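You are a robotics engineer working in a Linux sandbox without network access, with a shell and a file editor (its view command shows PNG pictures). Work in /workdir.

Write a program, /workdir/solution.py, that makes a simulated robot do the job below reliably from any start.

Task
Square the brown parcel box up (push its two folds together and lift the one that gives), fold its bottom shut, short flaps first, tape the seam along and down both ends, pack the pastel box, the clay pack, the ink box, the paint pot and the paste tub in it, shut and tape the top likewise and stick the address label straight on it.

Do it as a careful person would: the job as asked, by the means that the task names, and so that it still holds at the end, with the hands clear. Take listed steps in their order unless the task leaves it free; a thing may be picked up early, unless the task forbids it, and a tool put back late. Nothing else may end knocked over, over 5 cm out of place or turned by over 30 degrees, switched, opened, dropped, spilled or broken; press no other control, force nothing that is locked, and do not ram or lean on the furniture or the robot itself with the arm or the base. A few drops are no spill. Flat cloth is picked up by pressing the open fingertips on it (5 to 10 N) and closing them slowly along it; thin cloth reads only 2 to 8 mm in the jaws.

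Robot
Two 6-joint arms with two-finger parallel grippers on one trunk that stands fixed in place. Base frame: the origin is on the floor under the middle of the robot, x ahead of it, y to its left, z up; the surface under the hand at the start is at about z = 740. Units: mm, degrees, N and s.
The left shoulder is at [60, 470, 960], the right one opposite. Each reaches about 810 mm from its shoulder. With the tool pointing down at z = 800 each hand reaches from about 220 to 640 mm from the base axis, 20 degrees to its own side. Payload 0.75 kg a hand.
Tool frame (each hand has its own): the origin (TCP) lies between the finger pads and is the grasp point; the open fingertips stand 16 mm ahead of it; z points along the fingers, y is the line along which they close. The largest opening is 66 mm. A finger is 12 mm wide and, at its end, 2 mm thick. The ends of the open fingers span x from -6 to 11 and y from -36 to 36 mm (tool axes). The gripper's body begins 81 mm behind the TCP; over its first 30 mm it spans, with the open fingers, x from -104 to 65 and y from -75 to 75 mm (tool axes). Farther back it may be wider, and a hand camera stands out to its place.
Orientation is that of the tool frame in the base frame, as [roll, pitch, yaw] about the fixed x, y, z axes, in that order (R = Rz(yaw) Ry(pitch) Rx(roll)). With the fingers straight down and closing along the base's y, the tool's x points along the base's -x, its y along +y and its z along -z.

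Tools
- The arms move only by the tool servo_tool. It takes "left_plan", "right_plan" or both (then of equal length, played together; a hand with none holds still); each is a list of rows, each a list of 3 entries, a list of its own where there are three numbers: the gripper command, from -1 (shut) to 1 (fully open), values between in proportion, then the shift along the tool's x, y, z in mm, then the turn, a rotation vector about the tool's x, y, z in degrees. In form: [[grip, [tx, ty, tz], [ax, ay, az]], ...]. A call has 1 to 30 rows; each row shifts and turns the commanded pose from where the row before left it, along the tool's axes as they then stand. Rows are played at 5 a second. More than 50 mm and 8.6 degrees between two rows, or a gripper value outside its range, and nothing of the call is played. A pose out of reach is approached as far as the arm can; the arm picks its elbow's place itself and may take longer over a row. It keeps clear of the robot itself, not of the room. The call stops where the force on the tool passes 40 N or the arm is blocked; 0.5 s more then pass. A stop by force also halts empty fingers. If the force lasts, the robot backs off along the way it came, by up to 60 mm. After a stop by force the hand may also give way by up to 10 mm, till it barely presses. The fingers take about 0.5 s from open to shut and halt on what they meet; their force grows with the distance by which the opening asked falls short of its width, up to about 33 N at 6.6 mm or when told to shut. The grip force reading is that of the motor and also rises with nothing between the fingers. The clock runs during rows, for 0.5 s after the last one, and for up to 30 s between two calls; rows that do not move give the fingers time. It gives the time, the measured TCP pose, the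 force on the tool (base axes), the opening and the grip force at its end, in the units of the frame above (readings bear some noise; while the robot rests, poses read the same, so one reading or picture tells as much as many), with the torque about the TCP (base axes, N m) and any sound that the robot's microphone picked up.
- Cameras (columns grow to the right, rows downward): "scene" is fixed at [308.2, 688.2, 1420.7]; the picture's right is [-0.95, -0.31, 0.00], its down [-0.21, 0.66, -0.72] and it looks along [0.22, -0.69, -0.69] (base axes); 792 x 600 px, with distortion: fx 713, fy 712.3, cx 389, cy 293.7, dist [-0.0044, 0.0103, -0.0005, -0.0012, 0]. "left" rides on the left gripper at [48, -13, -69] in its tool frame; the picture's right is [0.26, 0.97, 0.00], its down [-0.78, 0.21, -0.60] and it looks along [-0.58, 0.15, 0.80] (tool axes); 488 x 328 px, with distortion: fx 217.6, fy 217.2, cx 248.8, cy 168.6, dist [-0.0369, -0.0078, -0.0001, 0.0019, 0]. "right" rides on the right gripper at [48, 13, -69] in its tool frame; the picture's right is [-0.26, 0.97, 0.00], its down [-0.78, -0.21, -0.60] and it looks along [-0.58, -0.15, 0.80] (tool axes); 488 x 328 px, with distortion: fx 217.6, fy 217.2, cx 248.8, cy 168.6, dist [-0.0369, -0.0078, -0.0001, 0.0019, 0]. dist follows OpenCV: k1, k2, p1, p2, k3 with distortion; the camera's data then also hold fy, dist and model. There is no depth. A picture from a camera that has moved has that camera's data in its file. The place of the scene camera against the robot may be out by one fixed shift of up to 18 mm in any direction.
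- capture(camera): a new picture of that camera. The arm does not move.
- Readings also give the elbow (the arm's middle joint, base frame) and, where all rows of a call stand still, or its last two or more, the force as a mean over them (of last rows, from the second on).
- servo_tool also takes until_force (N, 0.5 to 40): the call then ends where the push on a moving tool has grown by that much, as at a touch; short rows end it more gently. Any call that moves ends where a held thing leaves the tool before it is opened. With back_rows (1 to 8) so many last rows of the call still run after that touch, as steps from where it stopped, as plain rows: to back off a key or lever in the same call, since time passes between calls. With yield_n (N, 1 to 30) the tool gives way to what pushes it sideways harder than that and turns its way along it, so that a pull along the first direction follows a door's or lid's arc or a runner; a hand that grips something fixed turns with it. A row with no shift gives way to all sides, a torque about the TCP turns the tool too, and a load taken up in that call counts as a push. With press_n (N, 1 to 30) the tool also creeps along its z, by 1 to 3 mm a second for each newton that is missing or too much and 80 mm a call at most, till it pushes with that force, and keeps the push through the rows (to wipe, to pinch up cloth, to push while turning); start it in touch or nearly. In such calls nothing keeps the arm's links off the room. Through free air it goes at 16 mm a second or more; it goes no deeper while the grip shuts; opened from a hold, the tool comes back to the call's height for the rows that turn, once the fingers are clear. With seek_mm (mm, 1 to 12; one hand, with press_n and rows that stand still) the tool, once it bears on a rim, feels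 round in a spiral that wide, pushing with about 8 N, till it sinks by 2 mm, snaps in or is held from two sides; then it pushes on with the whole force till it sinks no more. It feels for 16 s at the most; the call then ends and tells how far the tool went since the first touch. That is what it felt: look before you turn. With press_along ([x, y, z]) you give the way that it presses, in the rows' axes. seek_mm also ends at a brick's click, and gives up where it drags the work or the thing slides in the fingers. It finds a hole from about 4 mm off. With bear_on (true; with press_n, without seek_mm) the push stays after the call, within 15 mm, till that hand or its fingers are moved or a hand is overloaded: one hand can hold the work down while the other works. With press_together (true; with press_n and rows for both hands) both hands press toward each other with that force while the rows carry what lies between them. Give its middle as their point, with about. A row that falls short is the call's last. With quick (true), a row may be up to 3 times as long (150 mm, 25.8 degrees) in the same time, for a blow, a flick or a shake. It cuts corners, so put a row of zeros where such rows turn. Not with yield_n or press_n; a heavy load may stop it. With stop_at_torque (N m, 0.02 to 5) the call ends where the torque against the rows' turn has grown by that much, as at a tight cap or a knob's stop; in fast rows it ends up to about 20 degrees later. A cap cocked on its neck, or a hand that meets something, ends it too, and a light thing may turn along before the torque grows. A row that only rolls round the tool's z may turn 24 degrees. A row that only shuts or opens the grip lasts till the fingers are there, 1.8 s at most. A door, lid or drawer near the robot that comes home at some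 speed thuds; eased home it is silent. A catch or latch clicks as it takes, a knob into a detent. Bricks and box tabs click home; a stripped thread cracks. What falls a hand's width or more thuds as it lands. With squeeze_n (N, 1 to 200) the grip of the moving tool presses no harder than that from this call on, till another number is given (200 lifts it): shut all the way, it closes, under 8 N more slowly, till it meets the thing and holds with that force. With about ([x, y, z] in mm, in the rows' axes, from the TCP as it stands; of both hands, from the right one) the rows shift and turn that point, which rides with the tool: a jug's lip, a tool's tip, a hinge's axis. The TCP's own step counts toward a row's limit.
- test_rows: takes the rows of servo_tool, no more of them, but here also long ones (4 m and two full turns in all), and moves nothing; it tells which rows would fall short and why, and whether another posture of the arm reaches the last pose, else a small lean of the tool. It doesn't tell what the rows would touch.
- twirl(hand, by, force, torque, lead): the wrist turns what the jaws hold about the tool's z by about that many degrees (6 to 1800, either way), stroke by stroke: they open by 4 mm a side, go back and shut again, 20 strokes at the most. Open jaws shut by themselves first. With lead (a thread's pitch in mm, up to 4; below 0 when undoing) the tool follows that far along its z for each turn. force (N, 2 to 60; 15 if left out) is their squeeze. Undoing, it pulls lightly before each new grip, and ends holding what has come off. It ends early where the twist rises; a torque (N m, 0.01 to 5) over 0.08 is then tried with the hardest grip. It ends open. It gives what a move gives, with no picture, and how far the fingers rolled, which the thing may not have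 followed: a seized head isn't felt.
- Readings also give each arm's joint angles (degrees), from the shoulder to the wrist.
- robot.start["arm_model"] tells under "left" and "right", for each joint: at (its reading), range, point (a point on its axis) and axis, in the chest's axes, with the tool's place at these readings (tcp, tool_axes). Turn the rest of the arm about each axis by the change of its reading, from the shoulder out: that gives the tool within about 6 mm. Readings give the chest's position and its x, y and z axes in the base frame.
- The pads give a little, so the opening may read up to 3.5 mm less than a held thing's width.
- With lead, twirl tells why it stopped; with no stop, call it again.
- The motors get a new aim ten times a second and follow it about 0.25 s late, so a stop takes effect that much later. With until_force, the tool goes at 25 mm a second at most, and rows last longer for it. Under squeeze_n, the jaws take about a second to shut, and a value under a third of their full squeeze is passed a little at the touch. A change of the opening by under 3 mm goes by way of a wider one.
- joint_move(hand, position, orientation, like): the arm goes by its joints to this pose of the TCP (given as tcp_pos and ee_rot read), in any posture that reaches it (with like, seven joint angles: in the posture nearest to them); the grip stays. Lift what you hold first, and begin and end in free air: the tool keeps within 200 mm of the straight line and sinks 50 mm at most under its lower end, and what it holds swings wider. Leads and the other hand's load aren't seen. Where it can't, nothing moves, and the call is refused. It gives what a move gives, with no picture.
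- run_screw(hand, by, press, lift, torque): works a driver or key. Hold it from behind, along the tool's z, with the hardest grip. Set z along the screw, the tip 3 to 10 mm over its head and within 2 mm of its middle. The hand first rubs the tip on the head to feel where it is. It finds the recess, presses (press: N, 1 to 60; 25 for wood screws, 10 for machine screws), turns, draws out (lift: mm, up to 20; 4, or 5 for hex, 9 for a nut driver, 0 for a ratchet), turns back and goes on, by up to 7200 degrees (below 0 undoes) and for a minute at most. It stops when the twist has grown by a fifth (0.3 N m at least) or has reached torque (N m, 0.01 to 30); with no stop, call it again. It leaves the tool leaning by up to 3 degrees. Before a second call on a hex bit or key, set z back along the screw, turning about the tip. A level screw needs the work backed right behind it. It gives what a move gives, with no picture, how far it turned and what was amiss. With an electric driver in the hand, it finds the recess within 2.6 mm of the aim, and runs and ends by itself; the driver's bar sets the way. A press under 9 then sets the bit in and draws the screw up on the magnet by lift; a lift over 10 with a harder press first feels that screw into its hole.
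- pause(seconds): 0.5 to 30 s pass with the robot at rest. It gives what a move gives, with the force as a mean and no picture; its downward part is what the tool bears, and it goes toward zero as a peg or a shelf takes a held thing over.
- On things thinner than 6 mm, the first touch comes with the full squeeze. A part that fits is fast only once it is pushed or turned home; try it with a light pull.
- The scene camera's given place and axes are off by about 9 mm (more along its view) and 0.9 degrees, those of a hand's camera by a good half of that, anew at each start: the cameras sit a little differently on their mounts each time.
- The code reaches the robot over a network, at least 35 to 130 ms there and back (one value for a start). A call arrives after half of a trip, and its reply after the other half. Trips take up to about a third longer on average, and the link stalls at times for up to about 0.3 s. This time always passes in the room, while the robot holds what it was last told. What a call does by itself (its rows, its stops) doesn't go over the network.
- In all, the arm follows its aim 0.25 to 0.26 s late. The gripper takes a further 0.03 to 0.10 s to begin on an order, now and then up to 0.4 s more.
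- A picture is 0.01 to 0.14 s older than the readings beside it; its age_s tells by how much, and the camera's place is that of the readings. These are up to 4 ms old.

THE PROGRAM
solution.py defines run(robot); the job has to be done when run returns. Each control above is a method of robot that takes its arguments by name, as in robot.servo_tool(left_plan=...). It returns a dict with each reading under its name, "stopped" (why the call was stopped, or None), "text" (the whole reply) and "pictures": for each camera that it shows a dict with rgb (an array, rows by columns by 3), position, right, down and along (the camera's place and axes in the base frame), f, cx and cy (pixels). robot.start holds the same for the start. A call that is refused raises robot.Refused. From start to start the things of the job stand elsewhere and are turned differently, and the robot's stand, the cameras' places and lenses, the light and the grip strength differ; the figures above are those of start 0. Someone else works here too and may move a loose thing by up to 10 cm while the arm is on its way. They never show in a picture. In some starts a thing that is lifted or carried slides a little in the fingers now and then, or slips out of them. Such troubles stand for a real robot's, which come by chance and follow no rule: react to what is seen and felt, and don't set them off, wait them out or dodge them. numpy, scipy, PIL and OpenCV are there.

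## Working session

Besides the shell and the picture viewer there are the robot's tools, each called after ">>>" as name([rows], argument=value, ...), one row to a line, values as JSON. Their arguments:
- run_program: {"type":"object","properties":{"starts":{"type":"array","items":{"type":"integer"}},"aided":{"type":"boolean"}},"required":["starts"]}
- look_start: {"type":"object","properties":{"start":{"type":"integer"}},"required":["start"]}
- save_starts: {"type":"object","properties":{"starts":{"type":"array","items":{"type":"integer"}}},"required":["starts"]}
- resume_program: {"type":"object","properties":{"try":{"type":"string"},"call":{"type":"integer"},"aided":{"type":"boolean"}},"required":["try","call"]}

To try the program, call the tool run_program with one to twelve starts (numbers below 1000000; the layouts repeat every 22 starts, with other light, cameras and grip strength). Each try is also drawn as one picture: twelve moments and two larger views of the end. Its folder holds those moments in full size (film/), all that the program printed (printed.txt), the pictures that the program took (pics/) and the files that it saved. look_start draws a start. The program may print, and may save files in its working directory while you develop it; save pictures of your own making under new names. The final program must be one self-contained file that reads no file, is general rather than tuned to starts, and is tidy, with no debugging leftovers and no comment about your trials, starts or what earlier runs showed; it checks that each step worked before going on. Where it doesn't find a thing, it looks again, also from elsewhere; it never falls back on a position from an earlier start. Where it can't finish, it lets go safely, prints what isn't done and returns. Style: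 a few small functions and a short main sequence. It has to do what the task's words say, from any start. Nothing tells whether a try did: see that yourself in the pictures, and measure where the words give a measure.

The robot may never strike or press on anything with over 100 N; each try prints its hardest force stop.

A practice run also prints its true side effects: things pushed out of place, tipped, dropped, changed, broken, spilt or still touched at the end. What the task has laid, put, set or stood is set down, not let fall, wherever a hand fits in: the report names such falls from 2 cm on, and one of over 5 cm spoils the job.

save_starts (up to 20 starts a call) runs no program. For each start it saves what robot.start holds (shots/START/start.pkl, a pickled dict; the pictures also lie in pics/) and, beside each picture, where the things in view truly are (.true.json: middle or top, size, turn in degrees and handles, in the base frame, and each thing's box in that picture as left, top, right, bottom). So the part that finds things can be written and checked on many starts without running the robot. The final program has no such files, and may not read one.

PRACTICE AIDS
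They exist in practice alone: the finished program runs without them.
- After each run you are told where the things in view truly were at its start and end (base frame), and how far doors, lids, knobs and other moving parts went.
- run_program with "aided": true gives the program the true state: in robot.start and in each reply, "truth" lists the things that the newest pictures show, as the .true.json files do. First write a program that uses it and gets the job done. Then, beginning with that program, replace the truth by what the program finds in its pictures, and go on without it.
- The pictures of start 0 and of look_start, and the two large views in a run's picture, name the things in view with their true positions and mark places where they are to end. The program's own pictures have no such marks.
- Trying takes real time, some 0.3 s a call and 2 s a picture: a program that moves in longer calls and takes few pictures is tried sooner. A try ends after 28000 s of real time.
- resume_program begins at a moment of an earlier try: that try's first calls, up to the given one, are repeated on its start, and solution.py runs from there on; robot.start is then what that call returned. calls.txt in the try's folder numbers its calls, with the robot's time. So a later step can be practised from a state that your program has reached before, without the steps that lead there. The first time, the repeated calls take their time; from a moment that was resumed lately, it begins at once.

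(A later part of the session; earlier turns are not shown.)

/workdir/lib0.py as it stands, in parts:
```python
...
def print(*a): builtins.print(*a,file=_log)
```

View /workdir/v/a.png

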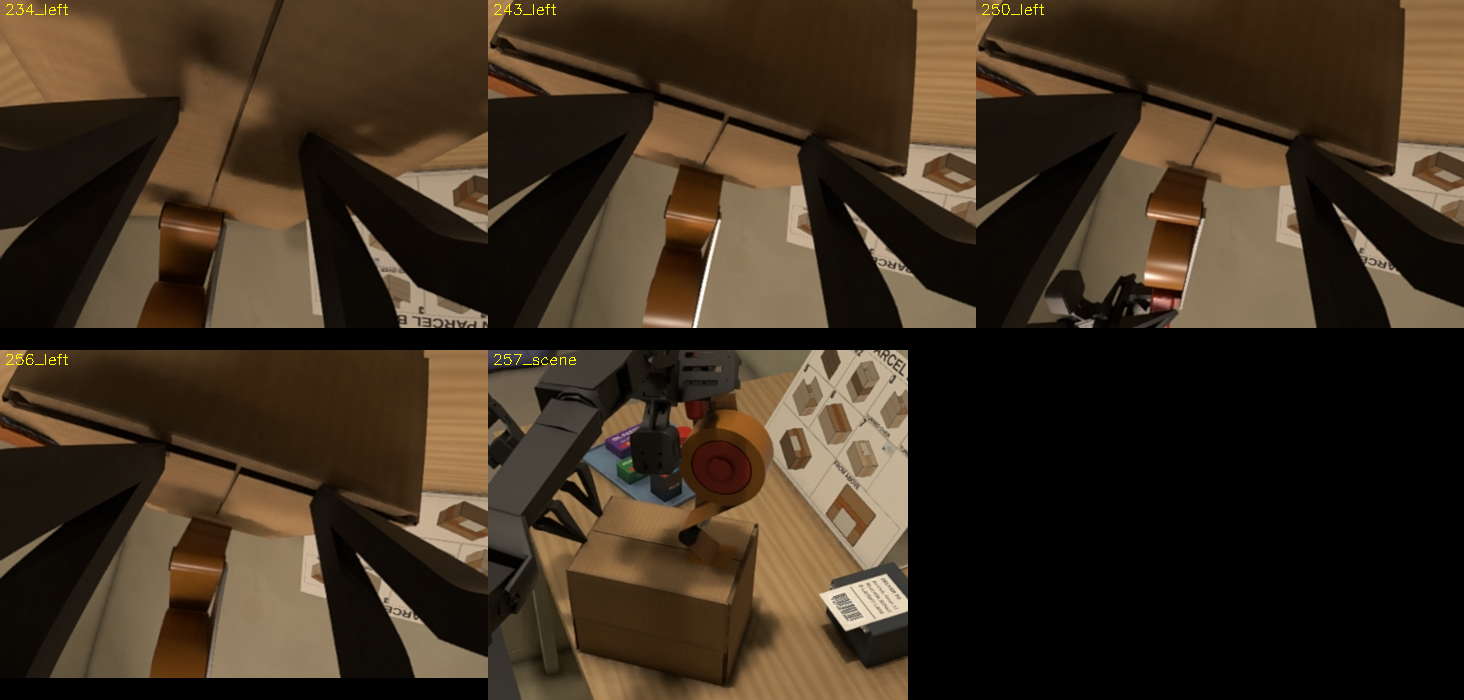

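```bash
cd /workdir; ls; cat lib0.py; cat lib1.py; cat common.py
```

```text
__pycache__
cam.py
common.py
d.sh
dry.py
fitf.py
fitk.py
kin.py
last.sh
lay.py
layouts.pkl
lg.sh
lib0.py
lib1.py
ls.sh
mont.py
pics
runs
shots
solution.py
start0
t.py
tab.py
v
import numpy as np, cv2, math, pickle, os
from scipy.spatial.transform import Rotation as Rot
np.set_printoptions(precision=1,suppress=True,linewidth=160)
def rv(v): return Rot.from_rotvec(np.radians(v)).as_matrix()
def Rz(a): return rv([0,0,a])
def Ry(a): return rv([0,a,0])
def Rx(a): return rv([a,0,0])
def logd(R): return np.degrees(Rot.from_matrix(R).as_rotvec())
def V(*a): return np.array(a,float)
def unit(v): v=np.asarray(v,float); return v/np.linalg.norm(v)
DOWN=np.diag([-1.,1,-1])
def frame(z,y=None,x=None):
    z=unit(z)
    if y is not None:
        y=unit(np.asarray(y,float)-z*np.dot(y,z)); x=np.cross(y,z)
    else:
        x=unit(np.asarray(x,float)-z*np.dot(x,z)); y=np.cross(z,x)
    return np.array([x,y,z]).T
def pose(r,h): return np.array(r[h+'_tcp_pos'],float),Rot.from_euler('xyz',r[h+'_ee_rot'],degrees=True).as_matrix()
SH={'left':V(60,470,960),'right':V(60,-470,960)}
LO=V(-175,-104,2,-175,-105,-175);HI=V(175,70,178,175,126,175)
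def chain(h,q):
    s=-1 if h=='left' else 1
    R1=Rz(s*q[0]);R2=R1@Ry(q[1]);el=SH[h]+R2@V(59.55,0,300)
    R3=R2@Ry(q[2]);w=el+R3@V(0,0,300);R4=R3@Rz(s*q[3]);R5=R4@Ry(q[4]);R6=R5@Rz(s*q[5])
    return el,w,w+R6@V(0,0,199.8),R6
def fk(h,q): return chain(h,q)[2:]
def ik(h,p,R,flip=False):
    s=-1 if h=='left' else 1
    w=np.asarray(p,float)-R[:,2]*199.8-SH[h]
    a=math.degrees(math.atan2(w[1],w[0]));r=math.hypot(w[0],w[1]);d=np.linalg.norm(w)
    L1=math.hypot(59.55,300);b=math.degrees(math.atan2(59.55,300))
    c=(d*d-L1*L1-9e4)/(600*L1)
    if c>1: return None
    e=math.degrees(math.acos(c))
    q2=math.degrees(math.atan2(r,w[2])-math.atan2(300*math.sin(math.radians(e)),L1+300*c))-b
    q3=e+b
    M=(Rz(a)@Ry(q2+q3)).T@R
    q4=math.degrees(math.atan2(M[1,2],M[0,2]));q5=math.degrees(math.acos(np.clip(M[2,2],-1,1)));q6=math.degrees(math.atan2(M[2,1],-M[2,0]))
    if flip: q4,q5,q6=(q4+360)%360-180,-q5,(q6+360)%360-180
    return V(s*a,q2,q3,s*q4,q5,s*q6)
def reach(h,p,R): return np.linalg.norm(np.asarray(p,float)-R[:,2]*199.8-SH[h])
def joints(r,h): return np.delete(np.array(r[h+'_joint angles']),2)
class Bot:
    def __init__(s,robot,state=None):
        s.robot=robot;s.r=robot.start;s.n=0
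        s.cmd={h:pose(s.r,h) for h in SH};s.g={h:1. for h in SH}
        if state: s.cmd,s.g,s.n=pickle.load(open(f'/workdir/runs/{state[0]}/state.pkl','rb'))[state[1]]
        s.states={};s.hist=[]
    def done(s,r):
        s.n+=1
        if 'clock' in r: s.r=r
        s.last=r
        s.states[s.n]=(dict(s.cmd),dict(s.g),s.n);pickle.dump(s.states,open('state.pkl','wb'))
        s.hist.append((s.n,dict(s.cmd),{k:v for k,v in r.items() if k!='pictures'}));pickle.dump(s.hist,open('hist.pkl','wb'))
        return r
    def pose(s,h): return pose(s.r,h)
    def move(s,left=None,right=None,step=45,turn=8,**kw):
        ways={h:(w if isinstance(w,list) else [w]) for h,w in(('left',left),('right',right)) if w is not None}
        N=max(len(w) for w in ways.values());P={h:[] for h in ways};cur={h:(*s.cmd[h],s.g[h]) for h in ways}
        for i in range(N):
            tg={};n=1
            for h,w in ways.items():
                t=w[min(i,len(w)-1)];p,R,g=cur[h]
                q=p if t[0] is None else np.array(t[0],float);S=R if len(t)<2 or t[1] is None else t[1];g=t[2] if len(t)>2 else g
                tg[h]=(q,S,g);n=max(n,math.ceil(max(np.linalg.norm(q-p)/step,np.linalg.norm(logd(R.T@S))/turn)-1e-6))
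            for h in ways:
                p,R,_=cur[h];q,S,g=tg[h];a=logd(R.T@S)
                for k in range(1,n+1): P[h].append((p+(q-p)*k/n,R@rv(a*k/n),g))
                cur[h]=tg[h]
        M=len(next(iter(P.values())))
        for i in range(0,M,30):
            plans={};c0=dict(s.cmd)
            for h in ways:
                p,R=s.cmd[h];rows=[]
                for q,S,g in P[h][i:i+30]:
                    if reach(h,q,S)>604: print('OUT OF REACH',h,q,reach(h,q,S))
                    rows.append([float(g),(R.T@(q-p)).tolist(),logd(R.T@S).tolist()]);p,R=q,S
                plans[h+'_plan']=rows;s.cmd[h]=(p,R);s.g[h]=g
            r=s.robot.servo_tool(**plans,**kw)
            if r['stopped']:
                print('  stopped:',r['stopped'] if 'as much as was asked' not in r['stopped'] else 'touch')
                import re
                m=re.search(r'row (\d+)',r['stopped'])
                for h in ways:
                    if "row's line" in r['stopped']:
                        k=i+int(m.group(1))-1;a=P[h][k-1] if k>i else c0[h];e=P[h][k];d=e[0]-a[0]
                        f=np.clip((pose(r,h)[0]-a[0])@d/max(d@d,1e-9),-9,1) if d@d>1e-6 else 0
                        s.cmd[h]=(a[0]+f*d,a[1]@rv(logd(a[1].T@e[1])*max(f,0)))
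                    else: s.cmd[h]=pose(r,h)
            s.done(r)
            if r['stopped']: break
        return r
    def grip(s,h,g,**kw): return s.move(**{h:(None,None,g)},**kw)
    def pic(s,c='scene'): return s.done(s.robot.capture(camera=c))['pictures'][c]
    def pause(s,t): return s.done(s.robot.pause(seconds=t))
    def jm(s,h,p,R,like=None):
        kw={} if like is None else {'like':np.insert(like,2,0).tolist()}
        r=s.robot.joint_move(hand=h,position=list(map(float,p)),orientation=Rot.from_matrix(R).as_euler('xyz',degrees=True).tolist(),**kw)
        s.cmd[h]=(np.array(p,float),R);return s.done(r)
    def truth(s): return {t['name'].replace('brown parcel ',''):t for t in s.last.get('truth',s.r.get('truth',[]))} if hasattr(s,'last') else {t['name'].replace('brown parcel ',''):t for t in s.r.get('truth',[])}
    def show(s,tag,hands='lr'):
        o=f'#{s.n} {tag} t{s.r["clock"]:.0f}'
        for h in SH:
            if h[0] in hands:
                p,R=s.pose(h);o+=f' {h[0]}:{p.round().astype(int)} e{(p-s.cmd[h][0]).round().astype(int)} F{np.round(s.r[h+"_contact_force"]).astype(int)} w{s.r[h+"_width"]:.0f}'
        T=s.truth()
        if 'box' in T: b=T['box'];o+=f' | box{[int(x) for x in b["centre"]]} y{b["yaw"]:.0f} t{b["tilt"]}'
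        for k,t in sorted(T.items()):
            if k.startswith('box ') and 'now' in t: o+=' '+''.join(w[0] for w in k.split()[1:3])+f'{t["now"]:.0f}'
        print(o)
import builtins
_log=open('log.txt','w',buffering=1) if os.path.basename(os.getcwd())!='workdir' else None
def print(*a): builtins.print(*a,file=_log)
import numpy as np, cv2, math, pickle, os, re, builtins, copy
from scipy.spatial.transform import Rotation as Rot
np.set_printoptions(precision=1,suppress=True,linewidth=200)
from lib0 import rv,Rz,Ry,Rx,logd,V,unit,DOWN,frame,pose,SH,LO,HI,chain,fk,ik,reach,joints,print
X,Y,Z=np.eye(3)
def cosd(a): return math.cos(math.radians(a))
def sind(a): return math.sin(math.radians(a))
def grav(h,q):
    el,w,p,R=chain(h,q);a=np.cross(Z,unit((w-SH[h])*[1,1,0]));s=-1 if h=='left' else 1
    c=w+R[:,2]*100;f=(el+w)/2;u=(SH[h]+el)/2;G=V(0,0,-9.81e-3)
    t=lambda o,ax,ms:sum(np.cross(x-o,G*m)@ax for x,m in ms)
    return t(SH[h],a,[(c,.9),(f,.9),(u,.8)]),t(w,unit(w-el)*s,[(c,.9)])
def lead(h,q,way):
    g2,g4=grav(h,q)
    sag=V(0,.13*g2+.1,.33,.45*g4,0,0);fr=V(.11,.28+.065*abs(g2),.42,.2,.22,.2)
    return fr*way-sag
def wrap(a): return (np.asarray(a)+180)%360-180
def jac(h,q):
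    p,R=fk(h,q);J=np.zeros((6,6))
    for j in range(6):
        d=q.copy();d[j]+=.01;p2,R2=fk(h,d);J[:3,j]=(p2-p)/1000/np.radians(.01);J[3:,j]=logd(R2@R.T)/.01
    return J
STIFF=V(60,265,227,14,37,10)
def balls(h,q,g):
    el,w,p,R=chain(h,q);o=16.5*(g+1);s=-1 if h=='left' else 1
    B=[(0,k*(o+d),z,r) for k in(-1,1) for d,z,r in((1,10,6),(3,-4,9),(6,-20,14),(9,-42,22))]
    B+=[(0,y,-85,21) for y in(-60,-30,0,30,60)]+[(48,13*s,-69,16),(-10,0,-115,28),(-50,0,-118,22),(-82,0,-115,29),(0,0,-150,32),(0,0,-200,32)]
    B=np.array(B,float);P=np.c_[p+B[:,:3]@R.T,B[:,3]]
    return np.r_[P,[[*(w+(el-w)*t),30] for t in np.arange(.12,1.01,.11)]]
def gap(A,B): return (np.linalg.norm(A[:,None,:3]-B[None,:,:3],axis=2)-A[:,None,3]-B[None,:,3]).min()
def near(q,q0):
    alt=q+V(0,0,0,180,-2*q[4],180)
    c=[q0+wrap(x-q0) for x in(q,alt)]
    return min(c,key=lambda x:np.abs(x-q0).sum())
class Arm:
    def __init__(s,h,r):
        s.h=h;s.aim=pose(r,h);s.sent=pose(r,h);s.g=1.;s.way=np.zeros(6);s.trim=np.zeros(6);s.push=np.zeros(3);s.q=ik(h,*s.aim);s.j=joints(r,h)
    def row(s,p,R,g,push):
        q=ik(s.h,p,R)
        if q is None or reach(s.h,p,R)>604.5:
            print('OUT OF REACH',s.h,p,reach(s.h,p,R));q=s.q;P,S=p,R
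        else:
            dq=wrap(q-s.q);s.way=np.clip(s.way+dq/.15,-1,1);s.trim=s.trim*np.exp(-np.abs(dq).max()/25)
            extra=np.degrees(jac(s.h,q)[:3].T@push/STIFF) if np.any(push) else 0
            P,S=fk(s.h,q+lead(s.h,q,s.way)+s.trim+extra)
        p0,R0=s.sent;d=P-p0;w=logd(R0.T@S);k=max(1,np.linalg.norm(d)/49.5,np.linalg.norm(w)/8.5);P=p0+d/k;S=R0@rv(w/k)
        s.sent=(P,S);s.aim=(p,R);s.q=q;s.j=near(q,s.j);s.g=g;s.push=push
        return [float(g),(R0.T@(P-p0)).tolist(),logd(R0.T@S).tolist()]
def W(p=None,R=None,g=None,F=None): return (p,R,g,F)
class Wrap:
    def __init__(s,r): s._r=r;s.real=not isinstance(r,Dry)
    def __getattr__(s,k): return getattr(s._r,k)
class Dry:
    def __init__(s,n): s.start=pickle.load(open(f'/workdir/shots/{n}/start.pkl','rb'))
class Bot:
    def __init__(s,robot,state=None):
        robot=Wrap(robot);s.robot=robot;s.r=s.last=robot.start;s.n=0;s.mem={}
        if state: s.A,s.n,s.mem,s.r=pickle.load(open(f'/workdir/runs/{state[0]}/state.pkl','rb'))[state[1]]
        else: s.A={h:Arm(h,s.r) for h in SH}
        s.states={};s.hist=[]
        if state:
            old=pickle.load(open(f'/workdir/runs/{state[0]}/state.pkl','rb'));s.states={k:v for k,v in old.items() if k<=state[1]}
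    def done(s,r):
        s.n+=1
        if 'clock' in r: s.r={k:v for k,v in r.items() if k!='pictures'}
        s.last=r;s.keep()
        return r
    def keep(s):
        if not s.robot.real: return
        s.states[s.n]=copy.deepcopy((s.A,s.n,s.mem,s.r));pickle.dump(s.states,open('state.pkl','wb'))
    def pose(s,h): return pose(s.r,h)
    def aim(s,h): return s.A[h].aim
    def move(s,left=None,right=None,step=36,turn=6.5,**kw):
        ways={h:(w if isinstance(w,list) else [w]) for h,w in(('left',left),('right',right)) if w is not None}
        N=max(len(w) for w in ways.values());P={h:[] for h in ways};cur={h:(*s.A[h].aim,s.A[h].g,s.A[h].push) for h in ways}
        for i in range(N):
            tg={};n=1
            for h,w in ways.items():
                t=tuple(w[min(i,len(w)-1)])+(None,)*4
                tg[h]=tuple(c if x is None else (np.array(x,float) if k in(0,3) else x) for k,(c,x) in enumerate(zip(cur[h],t)))
                n=max(n,math.ceil(max(np.linalg.norm(tg[h][0]-cur[h][0])/step,np.linalg.norm(logd(cur[h][1].T@tg[h][1]))/turn,np.linalg.norm(tg[h][3]-cur[h][3])/3)-1e-6))
            for h in ways:
                p,R,_,F=cur[h];q,S,g,G=tg[h];a=logd(R.T@S)
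                for k in range(1,n+1): P[h].append((p+(q-p)*k/n,R@rv(a*k/n),g,F+(G-F)*k/n))
                cur[h]=tg[h]
        M=len(next(iter(P.values())))
        for i in range(0,M,30):
            plans={};trail={}
            for h in ways:
                a=s.A[h];trail[h]=[copy.copy(a)];plans[h+'_plan']=[]
                for t in P[h][i:i+30]: plans[h+'_plan'].append(a.row(*t));trail[h].append(copy.copy(a))
            s.check(trail)
            r=s.robot.servo_tool(**plans,**kw) if s.robot.real else s.fake();st=r['stopped']
            if 'out of reach' in r.get('text',''):
                print('  FELL SHORT:',re.search(r'.*out of reach.*',r['text']).group(0));s.done(r);raise RuntimeError('fell short')
            if st:
                print('  stopped:',st[:110] if 'as much as was asked' not in st else 'touch')
                k=int(re.search(r'row (\d+)',st).group(1)) if re.search(r'row (\d+)',st) else len(trail[h])-1
                for h in ways:
                    a=s.A[h]=trail[h][k];m=pose(r,h)
                    if "row's line" in st:
                        o=trail[h][k-1].sent;e=a.sent;d=e[0]-o[0]
                        f=np.clip((m[0]-o[0])@d/max(d@d,1e-9),-9,1) if d@d>1e-6 else 0
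                        a.sent=(o[0]+f*d,o[1]@rv(logd(o[1].T@e[1])*max(f,0)))
                    else: a.sent=m
                    a.aim=(m[0],a.aim[1]);a.push=np.zeros(3);q=ik(h,*a.aim);a.q=a.q if q is None else q
            s.done(r)
            if st: break
        return r
    def go(s,**tg):
        Q={h:(s.A[h].q,ik(h,t[0],t[1])) for h,t in tg.items()}
        for h,(a,e) in Q.items():
            if e is None: print('OUT OF REACH go',h,tg[h][0],reach(h,*tg[h][:2]));raise RuntimeError('reach')
        n=2
        while True:
            P={h:[fk(h,a+(e-a)*k/n) for k in range(n+1)] for h,(a,e) in Q.items()}
            w=max(max(np.linalg.norm(u[0]-v[0])/42,np.linalg.norm(logd(u[1].T@v[1]))/7.6) for p in P.values() for u,v in zip(p,p[1:]))
            w=max(w,max(np.abs(e-a).max()/n/12 for a,e in Q.values()))
            if w<=1: break
            n=max(n+1,int(n*w))
        if 'box' in s.mem:
            S,O,hs=s.mem['box']
            for h,(a,e) in Q.items():
                d=[]
                for k in range(n+1):
                    B=balls(h,a+(e-a)*k/n,tg[h][2] if tg[h][2] is not None else s.A[h].g);d.append((np.linalg.norm(np.maximum(np.abs((B[:,:3]-O)@S)-hs,0),axis=1)-B[:,3]).min())
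                if min(d)<10: print(f'  WARN #{s.n+1} box',h,np.round(d).astype(int))
        return s.move(**{h:[W(*x,tg[h][2]) for x in P[h][1:]] for h in P},step=43,turn=7.7)
    def fake(s):
        r=dict(s.r);r['stopped']=None;r['text']=''
        for h,a in s.A.items(): r[h+'_tcp_pos']=list(a.aim[0]);r[h+'_ee_rot']=list(Rot.from_matrix(a.aim[1]).as_euler('xyz',degrees=True));r[h+'_joint angles']=list(np.insert(a.j,2,0))
        return r
    def check(s,trail):
        n=len(next(iter(trail.values())));worst={}
        for k in range(n):
            A={h:trail[h][k] if h in trail else s.A[h] for h in SH};B={h:balls(h,A[h].q,A[h].g) for h in SH}
            c={'arms':gap(*B.values())-15}
            for h in trail:
                j=A[h].j;m=np.minimum(j-LO,HI-j);c[f'{h} J{m.argmin()+1}']=m.min()-3;c[h+' table']=(B[h][8:,2]-B[h][8:,3]).min()-745
                if k: c[h+' fast']=22-np.abs(j-trail[h][k-1].j).max()
                P=B[h][B[h][:,0]-B[h][:,3]<175]
                if len(P): c[h+' stand']=(P[:,2]-P[:,3]).min()-845
            for key,v in c.items():
                if v<worst.get(key,(0,))[0]: worst[key]=(v,k)
        if worst: print(f'  WARN #{s.n+1}',{k:(round(float(v[0])),v[1]) for k,v in worst.items()})
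    def settle(s,*hands,tol=1.2,n=3):
        for i in range(n):
            W={}
            for h in hands:
                a=s.A[h];m=s.pose(h)
                if np.linalg.norm(m[0]-a.aim[0])<tol: continue
                e=wrap(a.q-ik(h,*m));big=np.abs(e)>.07
                back=big&(e*a.way<0.5*np.abs(e))
                a.trim=a.trim+np.clip(np.where(big,np.where(back,.6*e,e),0),-1.5,1.5);a.way=np.where(big,np.sign(e),a.way);W[h]=[(None,)]*2
            if not W: break
            s.move(**W)
    def grip(s,h,g,**kw): return s.move(**{h:(None,None,g)},**kw)
    def pic(s,c='scene'): return s.done(s.robot.capture(camera=c))['pictures'][c] if s.robot.real else s.done(s.fake()) and None
    def pause(s,t): return s.done(s.robot.pause(seconds=t) if s.robot.real else s.fake())
    def jm(s,h,p,R,like=None):
        kw={} if like is None else {'like':np.insert(like,2,0).tolist()}
        r=s.robot.joint_move(hand=h,position=list(map(float,p)),orientation=Rot.from_matrix(R).as_euler('xyz',degrees=True).tolist(),**kw) if s.robot.real else None
        a=s.A[h];a.aim=a.sent=(np.array(p,float),R);a.q=ik(h,*a.aim);a.trim=np.zeros(6);a.push=np.zeros(3)
        a.j=joints(r,h) if r else (a.q if like is None else near(a.q,np.array(like,float)));return s.done(r or s.fake())
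    def truth(s):
        T=s.mem.setdefault('T',{});new={t['name'].replace('brown parcel ',''):t for t in list(s.r.get('truth',[]))+list(s.last.get('truth',[]))};T.update(new);return new
    def show(s,tag,hands='lr'):
        o=f'#{s.n} {tag} t{s.r["clock"]:.0f}'
        for h in SH:
            if h[0] in hands:
                p,R=s.pose(h);o+=f' {h[0]}:{p.round().astype(int)} e{(p-s.A[h].aim[0]).round().astype(int)} F{np.round(s.r[h+"_contact_force"]).astype(int)} w{s.r[h+"_width"]:.0f}'
        T=s.truth()
        if 'box' in T: b=T['box'];o+=f' | box{[int(x) for x in b["centre"]]} y{b["yaw"]:.0f} t{b["tilt"]}'
        for k,t in sorted(T.items()):
            if k.startswith('box ') and 'now' in t and k not in('box back wall',): o+=' '+''.join(w[0] for w in k.split()[1:3])+f'{t["now"]:.0f}'
        print(re.sub(r'\[ +','[',re.sub(r'  +',' ',o)).replace(',',''))
from lib1 import *
def boxframe(b,default=(425,-25,823,-90)):
    t=b.truth().get('box inside') or b.mem['T']['box inside'] if b.robot.real else dict(top=default[:3],yaw=default[3])
    B=Rz(t['yaw']+90);O=V(*t['top'][:2],740)+B@V(40,0,0)
    return B,(lambda x,y,z:O+B@V(x,y,z))
def flapgrips(C,Q,th,splay=0,p=26,x=-98,s=12,g=None):
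    out={}
    S=Q@Rx(90-th)
    for h,k in(('left',1),('right',-1)):
        T=S@Rz(-k*splay)
        out[h]=W(V(*C)+Q@V(0,k*110,0)+S@V(-42,k*1.7,s)+T@V(x+42,0,0),T@Ry(p-90)@DOWN,g)
    return out
def path(f,a,b,n):
    ws=[f(*[u+(v-u)*k/n for u,v in zip(a,b)]) for k in range(1,n+1)]
    return {h:[w[h] for w in ws] for h in ws[0]}
def ang(b,k='left wall'):
    T=b.truth()
    if k=='left wall':
        for n,f in(('left wall',0),('right wall',0),('back wall',1)):
            if 'box '+n in T: return 180-T['box '+n]['now'] if f else T['box '+n]['now']
    return T.get('box '+k,{}).get('now')
def backgrip(C,Q,th,yaw,bend,roll,x=-100,y=-45,back=0,g=None):
    """C tube centre, Q lying->world"""
    T=Q@Ry(bend);H=V(*C)+Q@V(-46,-80*cosd(th),80*sind(th)+1.7)
    z=V(cosd(yaw),sind(yaw),0)
    return W(H+T@(V(x+46,y,0)-back*z),T@frame(z,y=roll*Z),g)
def slerp(A,B,t): return A@rv(logd(A.T@B)*t)
def longgrip(C,Q,th,side,y,bend,yaw=0,roll=-1,x=-100,back=0,g=None):
    """side +1 back flap, -1 front flap; bend outward"""
    T=Q@Ry(side*bend);H=V(*C)+Q@V(-46,-side*80*cosd(th),side*(80*sind(th)+1.7))
    z=V(cosd(yaw),sind(yaw),0)
    return W(H+T@(V(x+46,y,0)-back*z),T@frame(z,y=roll*Z),g)
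def gunaxes(be=38): return np.array([[-cosd(be),0,sind(be)],[0,1,0],[-sind(be),0,-cosd(be)]]).T
def gun(p,lean,yaw=0,be=38,RO=V(192,-31,0)):
    G=gunaxes(be);Rg=Rz(yaw)@Ry(-lean)@np.array([-Z,X,-Y]).T
    return np.array(p,float)-Rg@RO,Rg@G.T
def tand(a): return math.tan(math.radians(a))
def lean(S,lu,lv,bracket):
    """tool leaning toward +u,+v by lu,lv; bracket toward heading (deg from u)"""
    return S@frame([-tand(lu),-tand(lv),-1],x=-V(cosd(bracket),sind(bracket),0))
def tip(p,R,g=None,F=None): return W(np.asarray(p,float)-16*R[:,2],R,g,F)
def standing(b,default=(420,-60,-38)):
    if not b.robot.real: S=Rz(default[2]);O=V(*default[:2],740)
    else:
        b.truth();T=b.mem['T'];c=V(*T['box']['centre']);n=V(*T['box inside']['top']);a=T['box']['yaw']
        S=Rz((a+128)%180-128);k=np.sign((c-n)@S[:,1]);th=ang(b) or 90
        O=c-k*S[:,1]*81.7-k*S[:,0]*80*cosd(th)*(1 if n[2]>c[2] else -1);O[2]=740
    b.mem['box']=(S,O,V(114,84,b.mem.get('H',252)))
    return S,(lambda u,v,z:O+S@V(u,v,z))
def pad(p,R,out,g,F=None):
    """outer pad's tip at p; out = outward direction"""
    return W(np.asarray(p,float)-16*R[:,2]-np.sign(R[:,1]@out)*16.5*(g+1)*R[:,1],R,g,F)
def flapgrip(S,P,h,a,u=-80,r=58,pitch=50,back=0,g=None,F=None):
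    """left hand on the near corner of the +v long flap folded by a; h hinge height"""
    T=S@Rx(a);z=V(sind(pitch),0,-cosd(pitch))
    return W(P(u,80,h)+T@(V(0,1.7,r)-back*z),T@frame(z,x=-Z),g,F)
def flapgrip(S,P,h,a,k=1,u=-82,r=60,pitch=50,back=0,g=None,F=None):
    T=S@Rx(k*a);z=V(sind(pitch),0,-cosd(pitch))
    return W(P(u,80*k,h)+T@(V(0,1.7*k,r)-back*z),T@frame(z,x=-Z),g,F)
def flapgrip(S,P,h,a,k=1,u=-82,r=60,pitch=50,back=0,g=None,F=None,roll=-1):
    T=S@Rx(k*a);z=V(sind(pitch),0,-cosd(pitch))
    return W(P(u,80*k,h)+T@(V(0,1.7*k,r)-back*z),T@frame(z,x=roll*Z),g,F)
```

```bash
cd /workdir; cat solution.py; cat d.sh lg.sh ls.sh last.sh; cat mont.py; cat cam.py; ls runs | tail -20
```

```text
import sys,time; sys.path.insert(0,'/workdir')
from common import *
def run(robot):
    b=Bot(robot,('050_start33',180));b.mem['H']=176
    S,P=standing(b,(415,-58,-38));u_=S[:,0];v_=S[:,1];psi=math.degrees(math.atan2(u_[1],u_[0]))
    def tg(tag):
        b.show(tag);t=b.truth().get('red tape gun');print('   ',t and (t['centre'],t['yaw'],t['tilt']),[k for k in b.truth() if 'tape' in k and 'gun' not in k],[l for l in b.r['text'].split('\n') if 'sound' in l or 'hear' in l])
    g=lambda u,z,l,F=None:W(*gun(P(u,18,z+8),l,psi),None,F)
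    b.move(right=g(85,215,0));b.move(right=g(85,184,0,-12*Z),step=5);b.pause(2);b.pic('left');tg('press')
    RL=lean(S,-45,0,0)
    b.move(left=[W(P(-60,0,230),F=0*Z),tip(P(-100,0,210),RL,.8)]);b.move(left=tip(P(-95,0,168),RL,F=-10*Z),step=10)
    for l in (0,-30,12):
        b.move(right=g(85,215,l,0*Z));b.move(right=g(85,184,l,-12*Z),step=5);b.pause(2)
        b.move(right=g(45,184,l),step=4);tg(f'roll {l}');b.move(right=g(45,220,l,0*Z),step=8);b.pic('left');tg('up')
    b.pic()
#!/bin/bash
cd /workdir; python3 dry.py $1 2>&1 | grep -v '^#\|^    ' | awk '!/OUT OF/ || !(n++%8)' | head -${2:-20}
#!/bin/bash
R=${1:-$(/workdir/last.sh)}
cat $R/log.txt | sed 's/ \(bb\|bt\|fb\|ft\|lb\|lt\|rb\|rt\)-\?[01]\b//g; s/ w66//g; s/ w0//g; s/ rw[0-9]*//; s/ t[0-9][0-9]* l:/ l:/' | grep -v 'stopped: touch'
#!/bin/bash
/workdir/lg.sh $1 | sed 's/ [lr]:\[[^]]*\]//g'
#!/bin/bash
ls -d /workdir/runs/* | sort | tail -1
import sys,cv2,numpy as np,glob,os
# mont.py out cols scale files...
out,cols,sc=sys.argv[1],int(sys.argv[2]),float(sys.argv[3])
ims=[]
for f in sys.argv[4:]:
    crop=None
    if ':' in f: f,c=f.split(':'); crop=[int(x) for x in c.split(',')]
    im=cv2.imread(f)
    if crop: im=im[crop[1]:crop[3],crop[0]:crop[2]]
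    im=cv2.resize(im,None,fx=sc,fy=sc,interpolation=cv2.INTER_CUBIC if sc>1 else cv2.INTER_AREA)
    cv2.putText(im,os.path.basename(f)[:-4],(4,14),0,0.5,(0,255,255),1)
    ims.append(im)
H=max(i.shape[0] for i in ims);W=max(i.shape[1] for i in ims)
rows=-(-len(ims)//cols)
M=np.zeros((rows*H,cols*W,3),np.uint8)
for k,i in enumerate(ims): M[k//cols*H:k//cols*H+i.shape[0],k%cols*W:k%cols*W+i.shape[1]]=i
cv2.imwrite(out,M)
import numpy as np, cv2, json
def load(f):
    f=f[:-4] if f.endswith('.png') else f
    c=json.load(open(f+'.json'))
    c={k:(np.array(v,float) if isinstance(v,list) else v) for k,v in c.items()}
    c['rgb']=cv2.imread(f+'.png')[:,:,::-1].copy()
    return c
def axes(c): return np.array([c['right'],c['down'],c['along']],float)
def proj(c,P):
    q=(np.asarray(P,float)-c['position'])@axes(c).T
    z=np.maximum(q[...,2],1e-3)
    x,y=q[...,0]/z,q[...,1]/z
    k1,k2,p1,p2,k3=c['dist'];r2=np.minimum(x*x+y*y,3.0);d=1+k1*r2+k2*r2*r2+k3*r2**3
    return np.stack([c['f']*(x*d+2*p1*x*y+p2*(r2+2*x*x))+c['cx'],c['fy']*(y*d+p1*(r2+2*y*y)+2*p2*x*y)+c['cy']],-1)
def ray(c,uv):
    uv=np.asarray(uv,float)
    K=np.array([[c['f'],0,c['cx']],[0,c['fy'],c['cy']],[0,0,1]])
    n=cv2.undistortPoints(uv.reshape(-1,1,2),K,np.array(c['dist'],float)).reshape(-1,2)
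    d=np.c_[n,np.ones(len(n))]@axes(c)
    return (d/np.linalg.norm(d,axis=1,keepdims=True)).reshape(uv.shape[:-1]+(3,))
def onz(c,uv,z):
    d=ray(c,uv); return c['position']+d*((z-c['position'][2])/d[...,2:])
def top(c,z,x0,x1,y0,y1,s=2,grid=50):
    # rows: x decreasing, cols: y decreasing
    X,Y=np.meshgrid(np.arange(x1,x0,-1/s),np.arange(y1,y0,-1/s),indexing='ij')
    uv=proj(c,np.stack([X,Y,np.full_like(X,z)],-1)).astype(np.float32)
    im=cv2.remap(c['rgb'][:,:,::-1],uv[...,0],uv[...,1],cv2.INTER_CUBIC).copy()
    if grid:
        ov=im.copy()
        for x in range(int(np.ceil(x0/grid)*grid),int(x1),grid):
            r=int((x1-x)*s);cv2.line(ov,(0,r),(im.shape[1],r),(255,255,0),1);cv2.putText(im,str(x),(0,r-2),0,.4,(0,255,255));cv2.putText(ov,str(x),(0,r-2),0,.4,(0,255,255))
        for y in range(int(np.ceil(y0/grid)*grid),int(y1),grid):
            r=int((y1-y)*s);cv2.line(ov,(r,0),(r,im.shape[0]),(255,255,0),1);cv2.putText(im,str(y),(r+2,10),0,.4,(0,255,255));cv2.putText(ov,str(y),(r+2,10),0,.4,(0,255,255))
        im=cv2.addWeighted(im,.7,ov,.3,0)
    return im
032_start33
033_start33
034_start33
035_start33
036_start33
037_start33
038_start33
039_start33
040_start33
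041_start33
042_start33
043_start33
044_start33
045_start33
046_start33
047_start33
048_start33
049_start33
050_start33
051_start33
```

```bash
cd /workdir; ./lg.sh; ls runs/051_start33 runs/051_start33/pics runs/051_start33/film; cat runs/051_start33/printed.txt | head -40; cat runs/050_start33/solution.py; cat runs/049_start33/solution.py
```

```text
#184 press l:[382 -29 931] e[2 -1 9] F[-1 1 13] w49 r:[512 -125 1128] e[-5 -11 4] F[4 0 13] w22 | box[465 7 866] y142 t90 bb90 fb90 lb90 lw90 rb90
    ([521.0, -144.0, 1068.0], -96.0, 88) [] []
#190 roll 0 l:[324 8 928] e[-6 -1 9] F[-9 8 20] w59 r:[484 -104 1126] e[-2 -15 2] F[4 1 14] w22 | box[463 1 866] y142 t90 bb90 bt4 fb90 lb90 rb90
    ([492.0, -125.0, 1068.0], -113.0, 87) [] ['heard: rip']
#192 up l:[324 7 928] e[-6 -1 9] F[-7 6 20] w59 r:[483 -94 1160] e[-2 -4 0] F[-5 -3 -8] w22 | box[464 0 866] y142 t90 bb90 bt4 fb90 lb90 rb90
    ([492.0, -113.0, 1100.0], -123.0, 88) [] []
#196 roll -30 l:[324 7 928] e[-6 -1 8] F[-7 6 21] w60 r:[558 -162 1056] e[0 -16 -26] F[7 2 3] w23 | box[464 0 866] y142 t90 bb90 fb90 lb90 rb90
    ([528.0, -166.0, 1005.0], 162.0, 74) [] []
#198 up l:[324 7 928] e[-6 -1 9] F[-7 7 21] w60 r:[557 -149 1110] e[-1 -3 -9] F[1 1 -6] w22 | box[464 0 866] y142 t90 bb90 fb90 lb90 rb90
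    ([538.0, -150.0, 1051.0], 151.0, 86) [] []
  WARN #202 {'right J6': (0, 10)}
#202 roll 12 l:[325 7 928] e[-5 -1 8] F[-6 5 20] w59 r:[452 -79 1127] e[-1 -14 1] F[3 2 12] w22 | box[464 0 866] y142 t90 bb90 fb90 lb90 rb90
    ([470.0, -110.0, 1075.0], -61.0, 84) [] []
  WARN #203 {'right J6': (0, 0)}
#204 up l:[325 7 928] e[-5 -1 8] F[-6 6 20] w59 r:[450 -68 1162] e[-3 -3 0] F[-4 -4 -7] w22 | box[465 0 866] y142 t90 bb90 fb90 lb90 rb90
    ([467.0, -97.0, 1108.0], -60.0, 86) [] []
runs/051_start33:
calls.txt
film
film.png
log.txt
pics
printed.txt
solution.py
state.pkl

runs/051_start33/film:
00_270s.png
01_287s.png
02_287s.png
03_304s.png
04_304s.png
05_322s.png
06_322s.png
07_341s.png
08_341s.png
09_358s.png
10_358s.png
11_358s.png

runs/051_start33/pics:
230_left.json
230_left.png
234_left.json
234_left.png
243_left.json
243_left.png
250_left.json
250_left.png
256_left.json
256_left.png
257_scene.json
257_scene.png
import sys,time; sys.path.insert(0,'/workdir')
from common import *
def run(robot):
    b=Bot(robot,('049_start33',152));b.mem['H']=176
    S,P=standing(b,(415,-58,-38));u_=S[:,0];v_=S[:,1];psi=math.degrees(math.atan2(u_[1],u_[0]))
    def tg(tag):
        b.show(tag);t=b.truth().get('red tape gun');print('   ',t and (t['centre'],t['yaw'],t['tilt']),[k for k in b.truth() if 'tape' in k and 'gun' not in k],[l for l in b.r['text'].split('\n') if 'sound' in l or 'hear' in l])
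    RG=gunaxes(5).T
    b.move(right=W(V(440,-397,830),RG));b.settle('right')
    b.move(right=W(V(450,-397,764),RG),step=12);b.settle('right');b.grip('right',-1);b.show('grip')
    b.move(right=W(V(450,-397,800)),step=8);b.move(right=W(V(430,-397,1000)));b.pic();tg('lift')
    g=lambda u,z,l,F=None:W(*gun(P(u,0,z+8),l,psi),None,F)
    b.go(right=W(*gun(P(190,-60,200),-8,psi)))
    b.move(right=g(160,130,-8));b.pic();tg('near')
    b.move(right=g(127,130,-8),step=6);b.move(right=g(124,130,-8,-5*u_),left=W(F=-10*Z+3*u_));b.pause(2);b.pic();tg('press')
    b.move(right=g(124,165,-8),step=4);b.pic();tg('up')
    b.move(right=[g(121,180,-8,-4*u_-3*Z),g(110,184,-5,-6*Z),g(90,184,5)],step=3);b.pic();b.pic('left');tg('over')
    b.move(right=g(50,184,10),step=4);b.pic();b.pic('left');tg('top')
    b.move(right=g(60,230,10,0*Z),step=4);b.pic();b.pic('left');tg('lifted')
import sys,time; sys.path.insert(0,'/workdir')
from common import *
def run(robot):
    b=Bot(robot,('048_start33',138));b.mem['H']=240
    S,P=standing(b,(414,-58,-39));print(P(0,0,0),S[:,0]*100);u_=S[:,0];v_=S[:,1]
    RL=lean(S,-25,15,0);RR=lean(S,15,-35,90)
    def long(a,r=58,off=0,F=0,RL=RL):
        v=80-r*sind(a)+(3.4+off)*cosd(a);z=172+r*cosd(a)+(3.4+off)*sind(a)-7
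        return dict(left=pad(P(-40,v,z),RL,v_,.5,S@V(0,-cosd(a),-sind(a))*F),right=tip(P(40,-v,z),RR,-1,S@V(0,cosd(a),-sind(a))*F))
    b.move(left=W(P(-190,0,300)))
    b.go(left=pad(P(-40,75,275),RL,v_,.5),right=tip(P(40,-90,275),RR,-1))
    b.move(**long(30,off=20));b.show('at')
    for a,F in((35,0),(55,2),(75,4),(92,5)): b.move(**long(a,F=F),step=8);b.show(a)
    RL=lean(S,-25,0,0)
    b.move(left=tip(P(-40,0,168),RL,F=-10*Z));b.show('across')
    b.move(right=tip(P(40,-60,240),RR,F=0*Z));b.pic();b.show('held');b.pic('left')
    b.move(right=W(V(430,-330,1000)));b.go(right=W(V(450,-397,900),DOWN,1));b.pic();b.show('x')
```

View /workdir/start0/pics/000_scene.png

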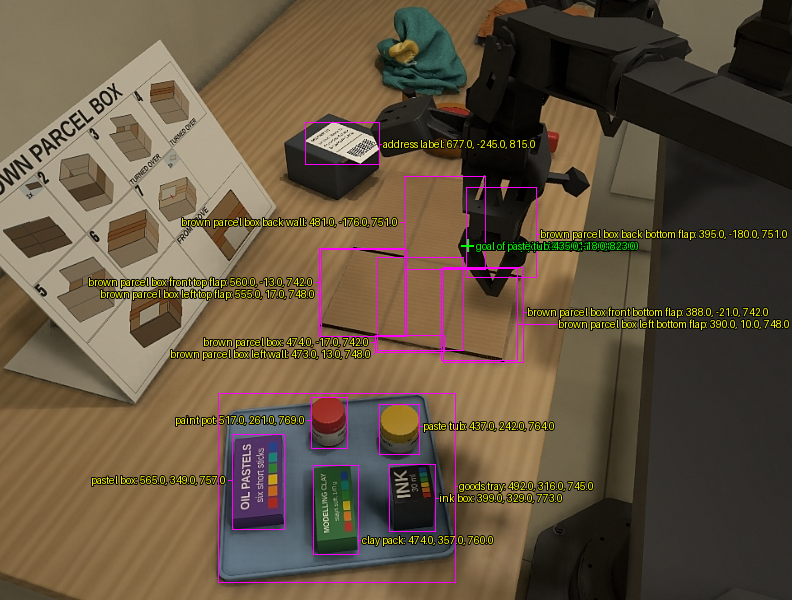

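```bash
cd /workdir; R=runs/051_start33; python3 mont.py v/a.png 3 1.0 $R/pics/230_left.png $R/pics/234_left.png $R/pics/243_left.png $R/pics/250_left.png $R/pics/256_left.png $R/film/11_358s.png:150,100,638,428; python3 -c "
import cv2;print(cv2.imread('$R/film/11_358s.png').shape)"; ls pics | head
```

```text
(400, 640, 3)
```

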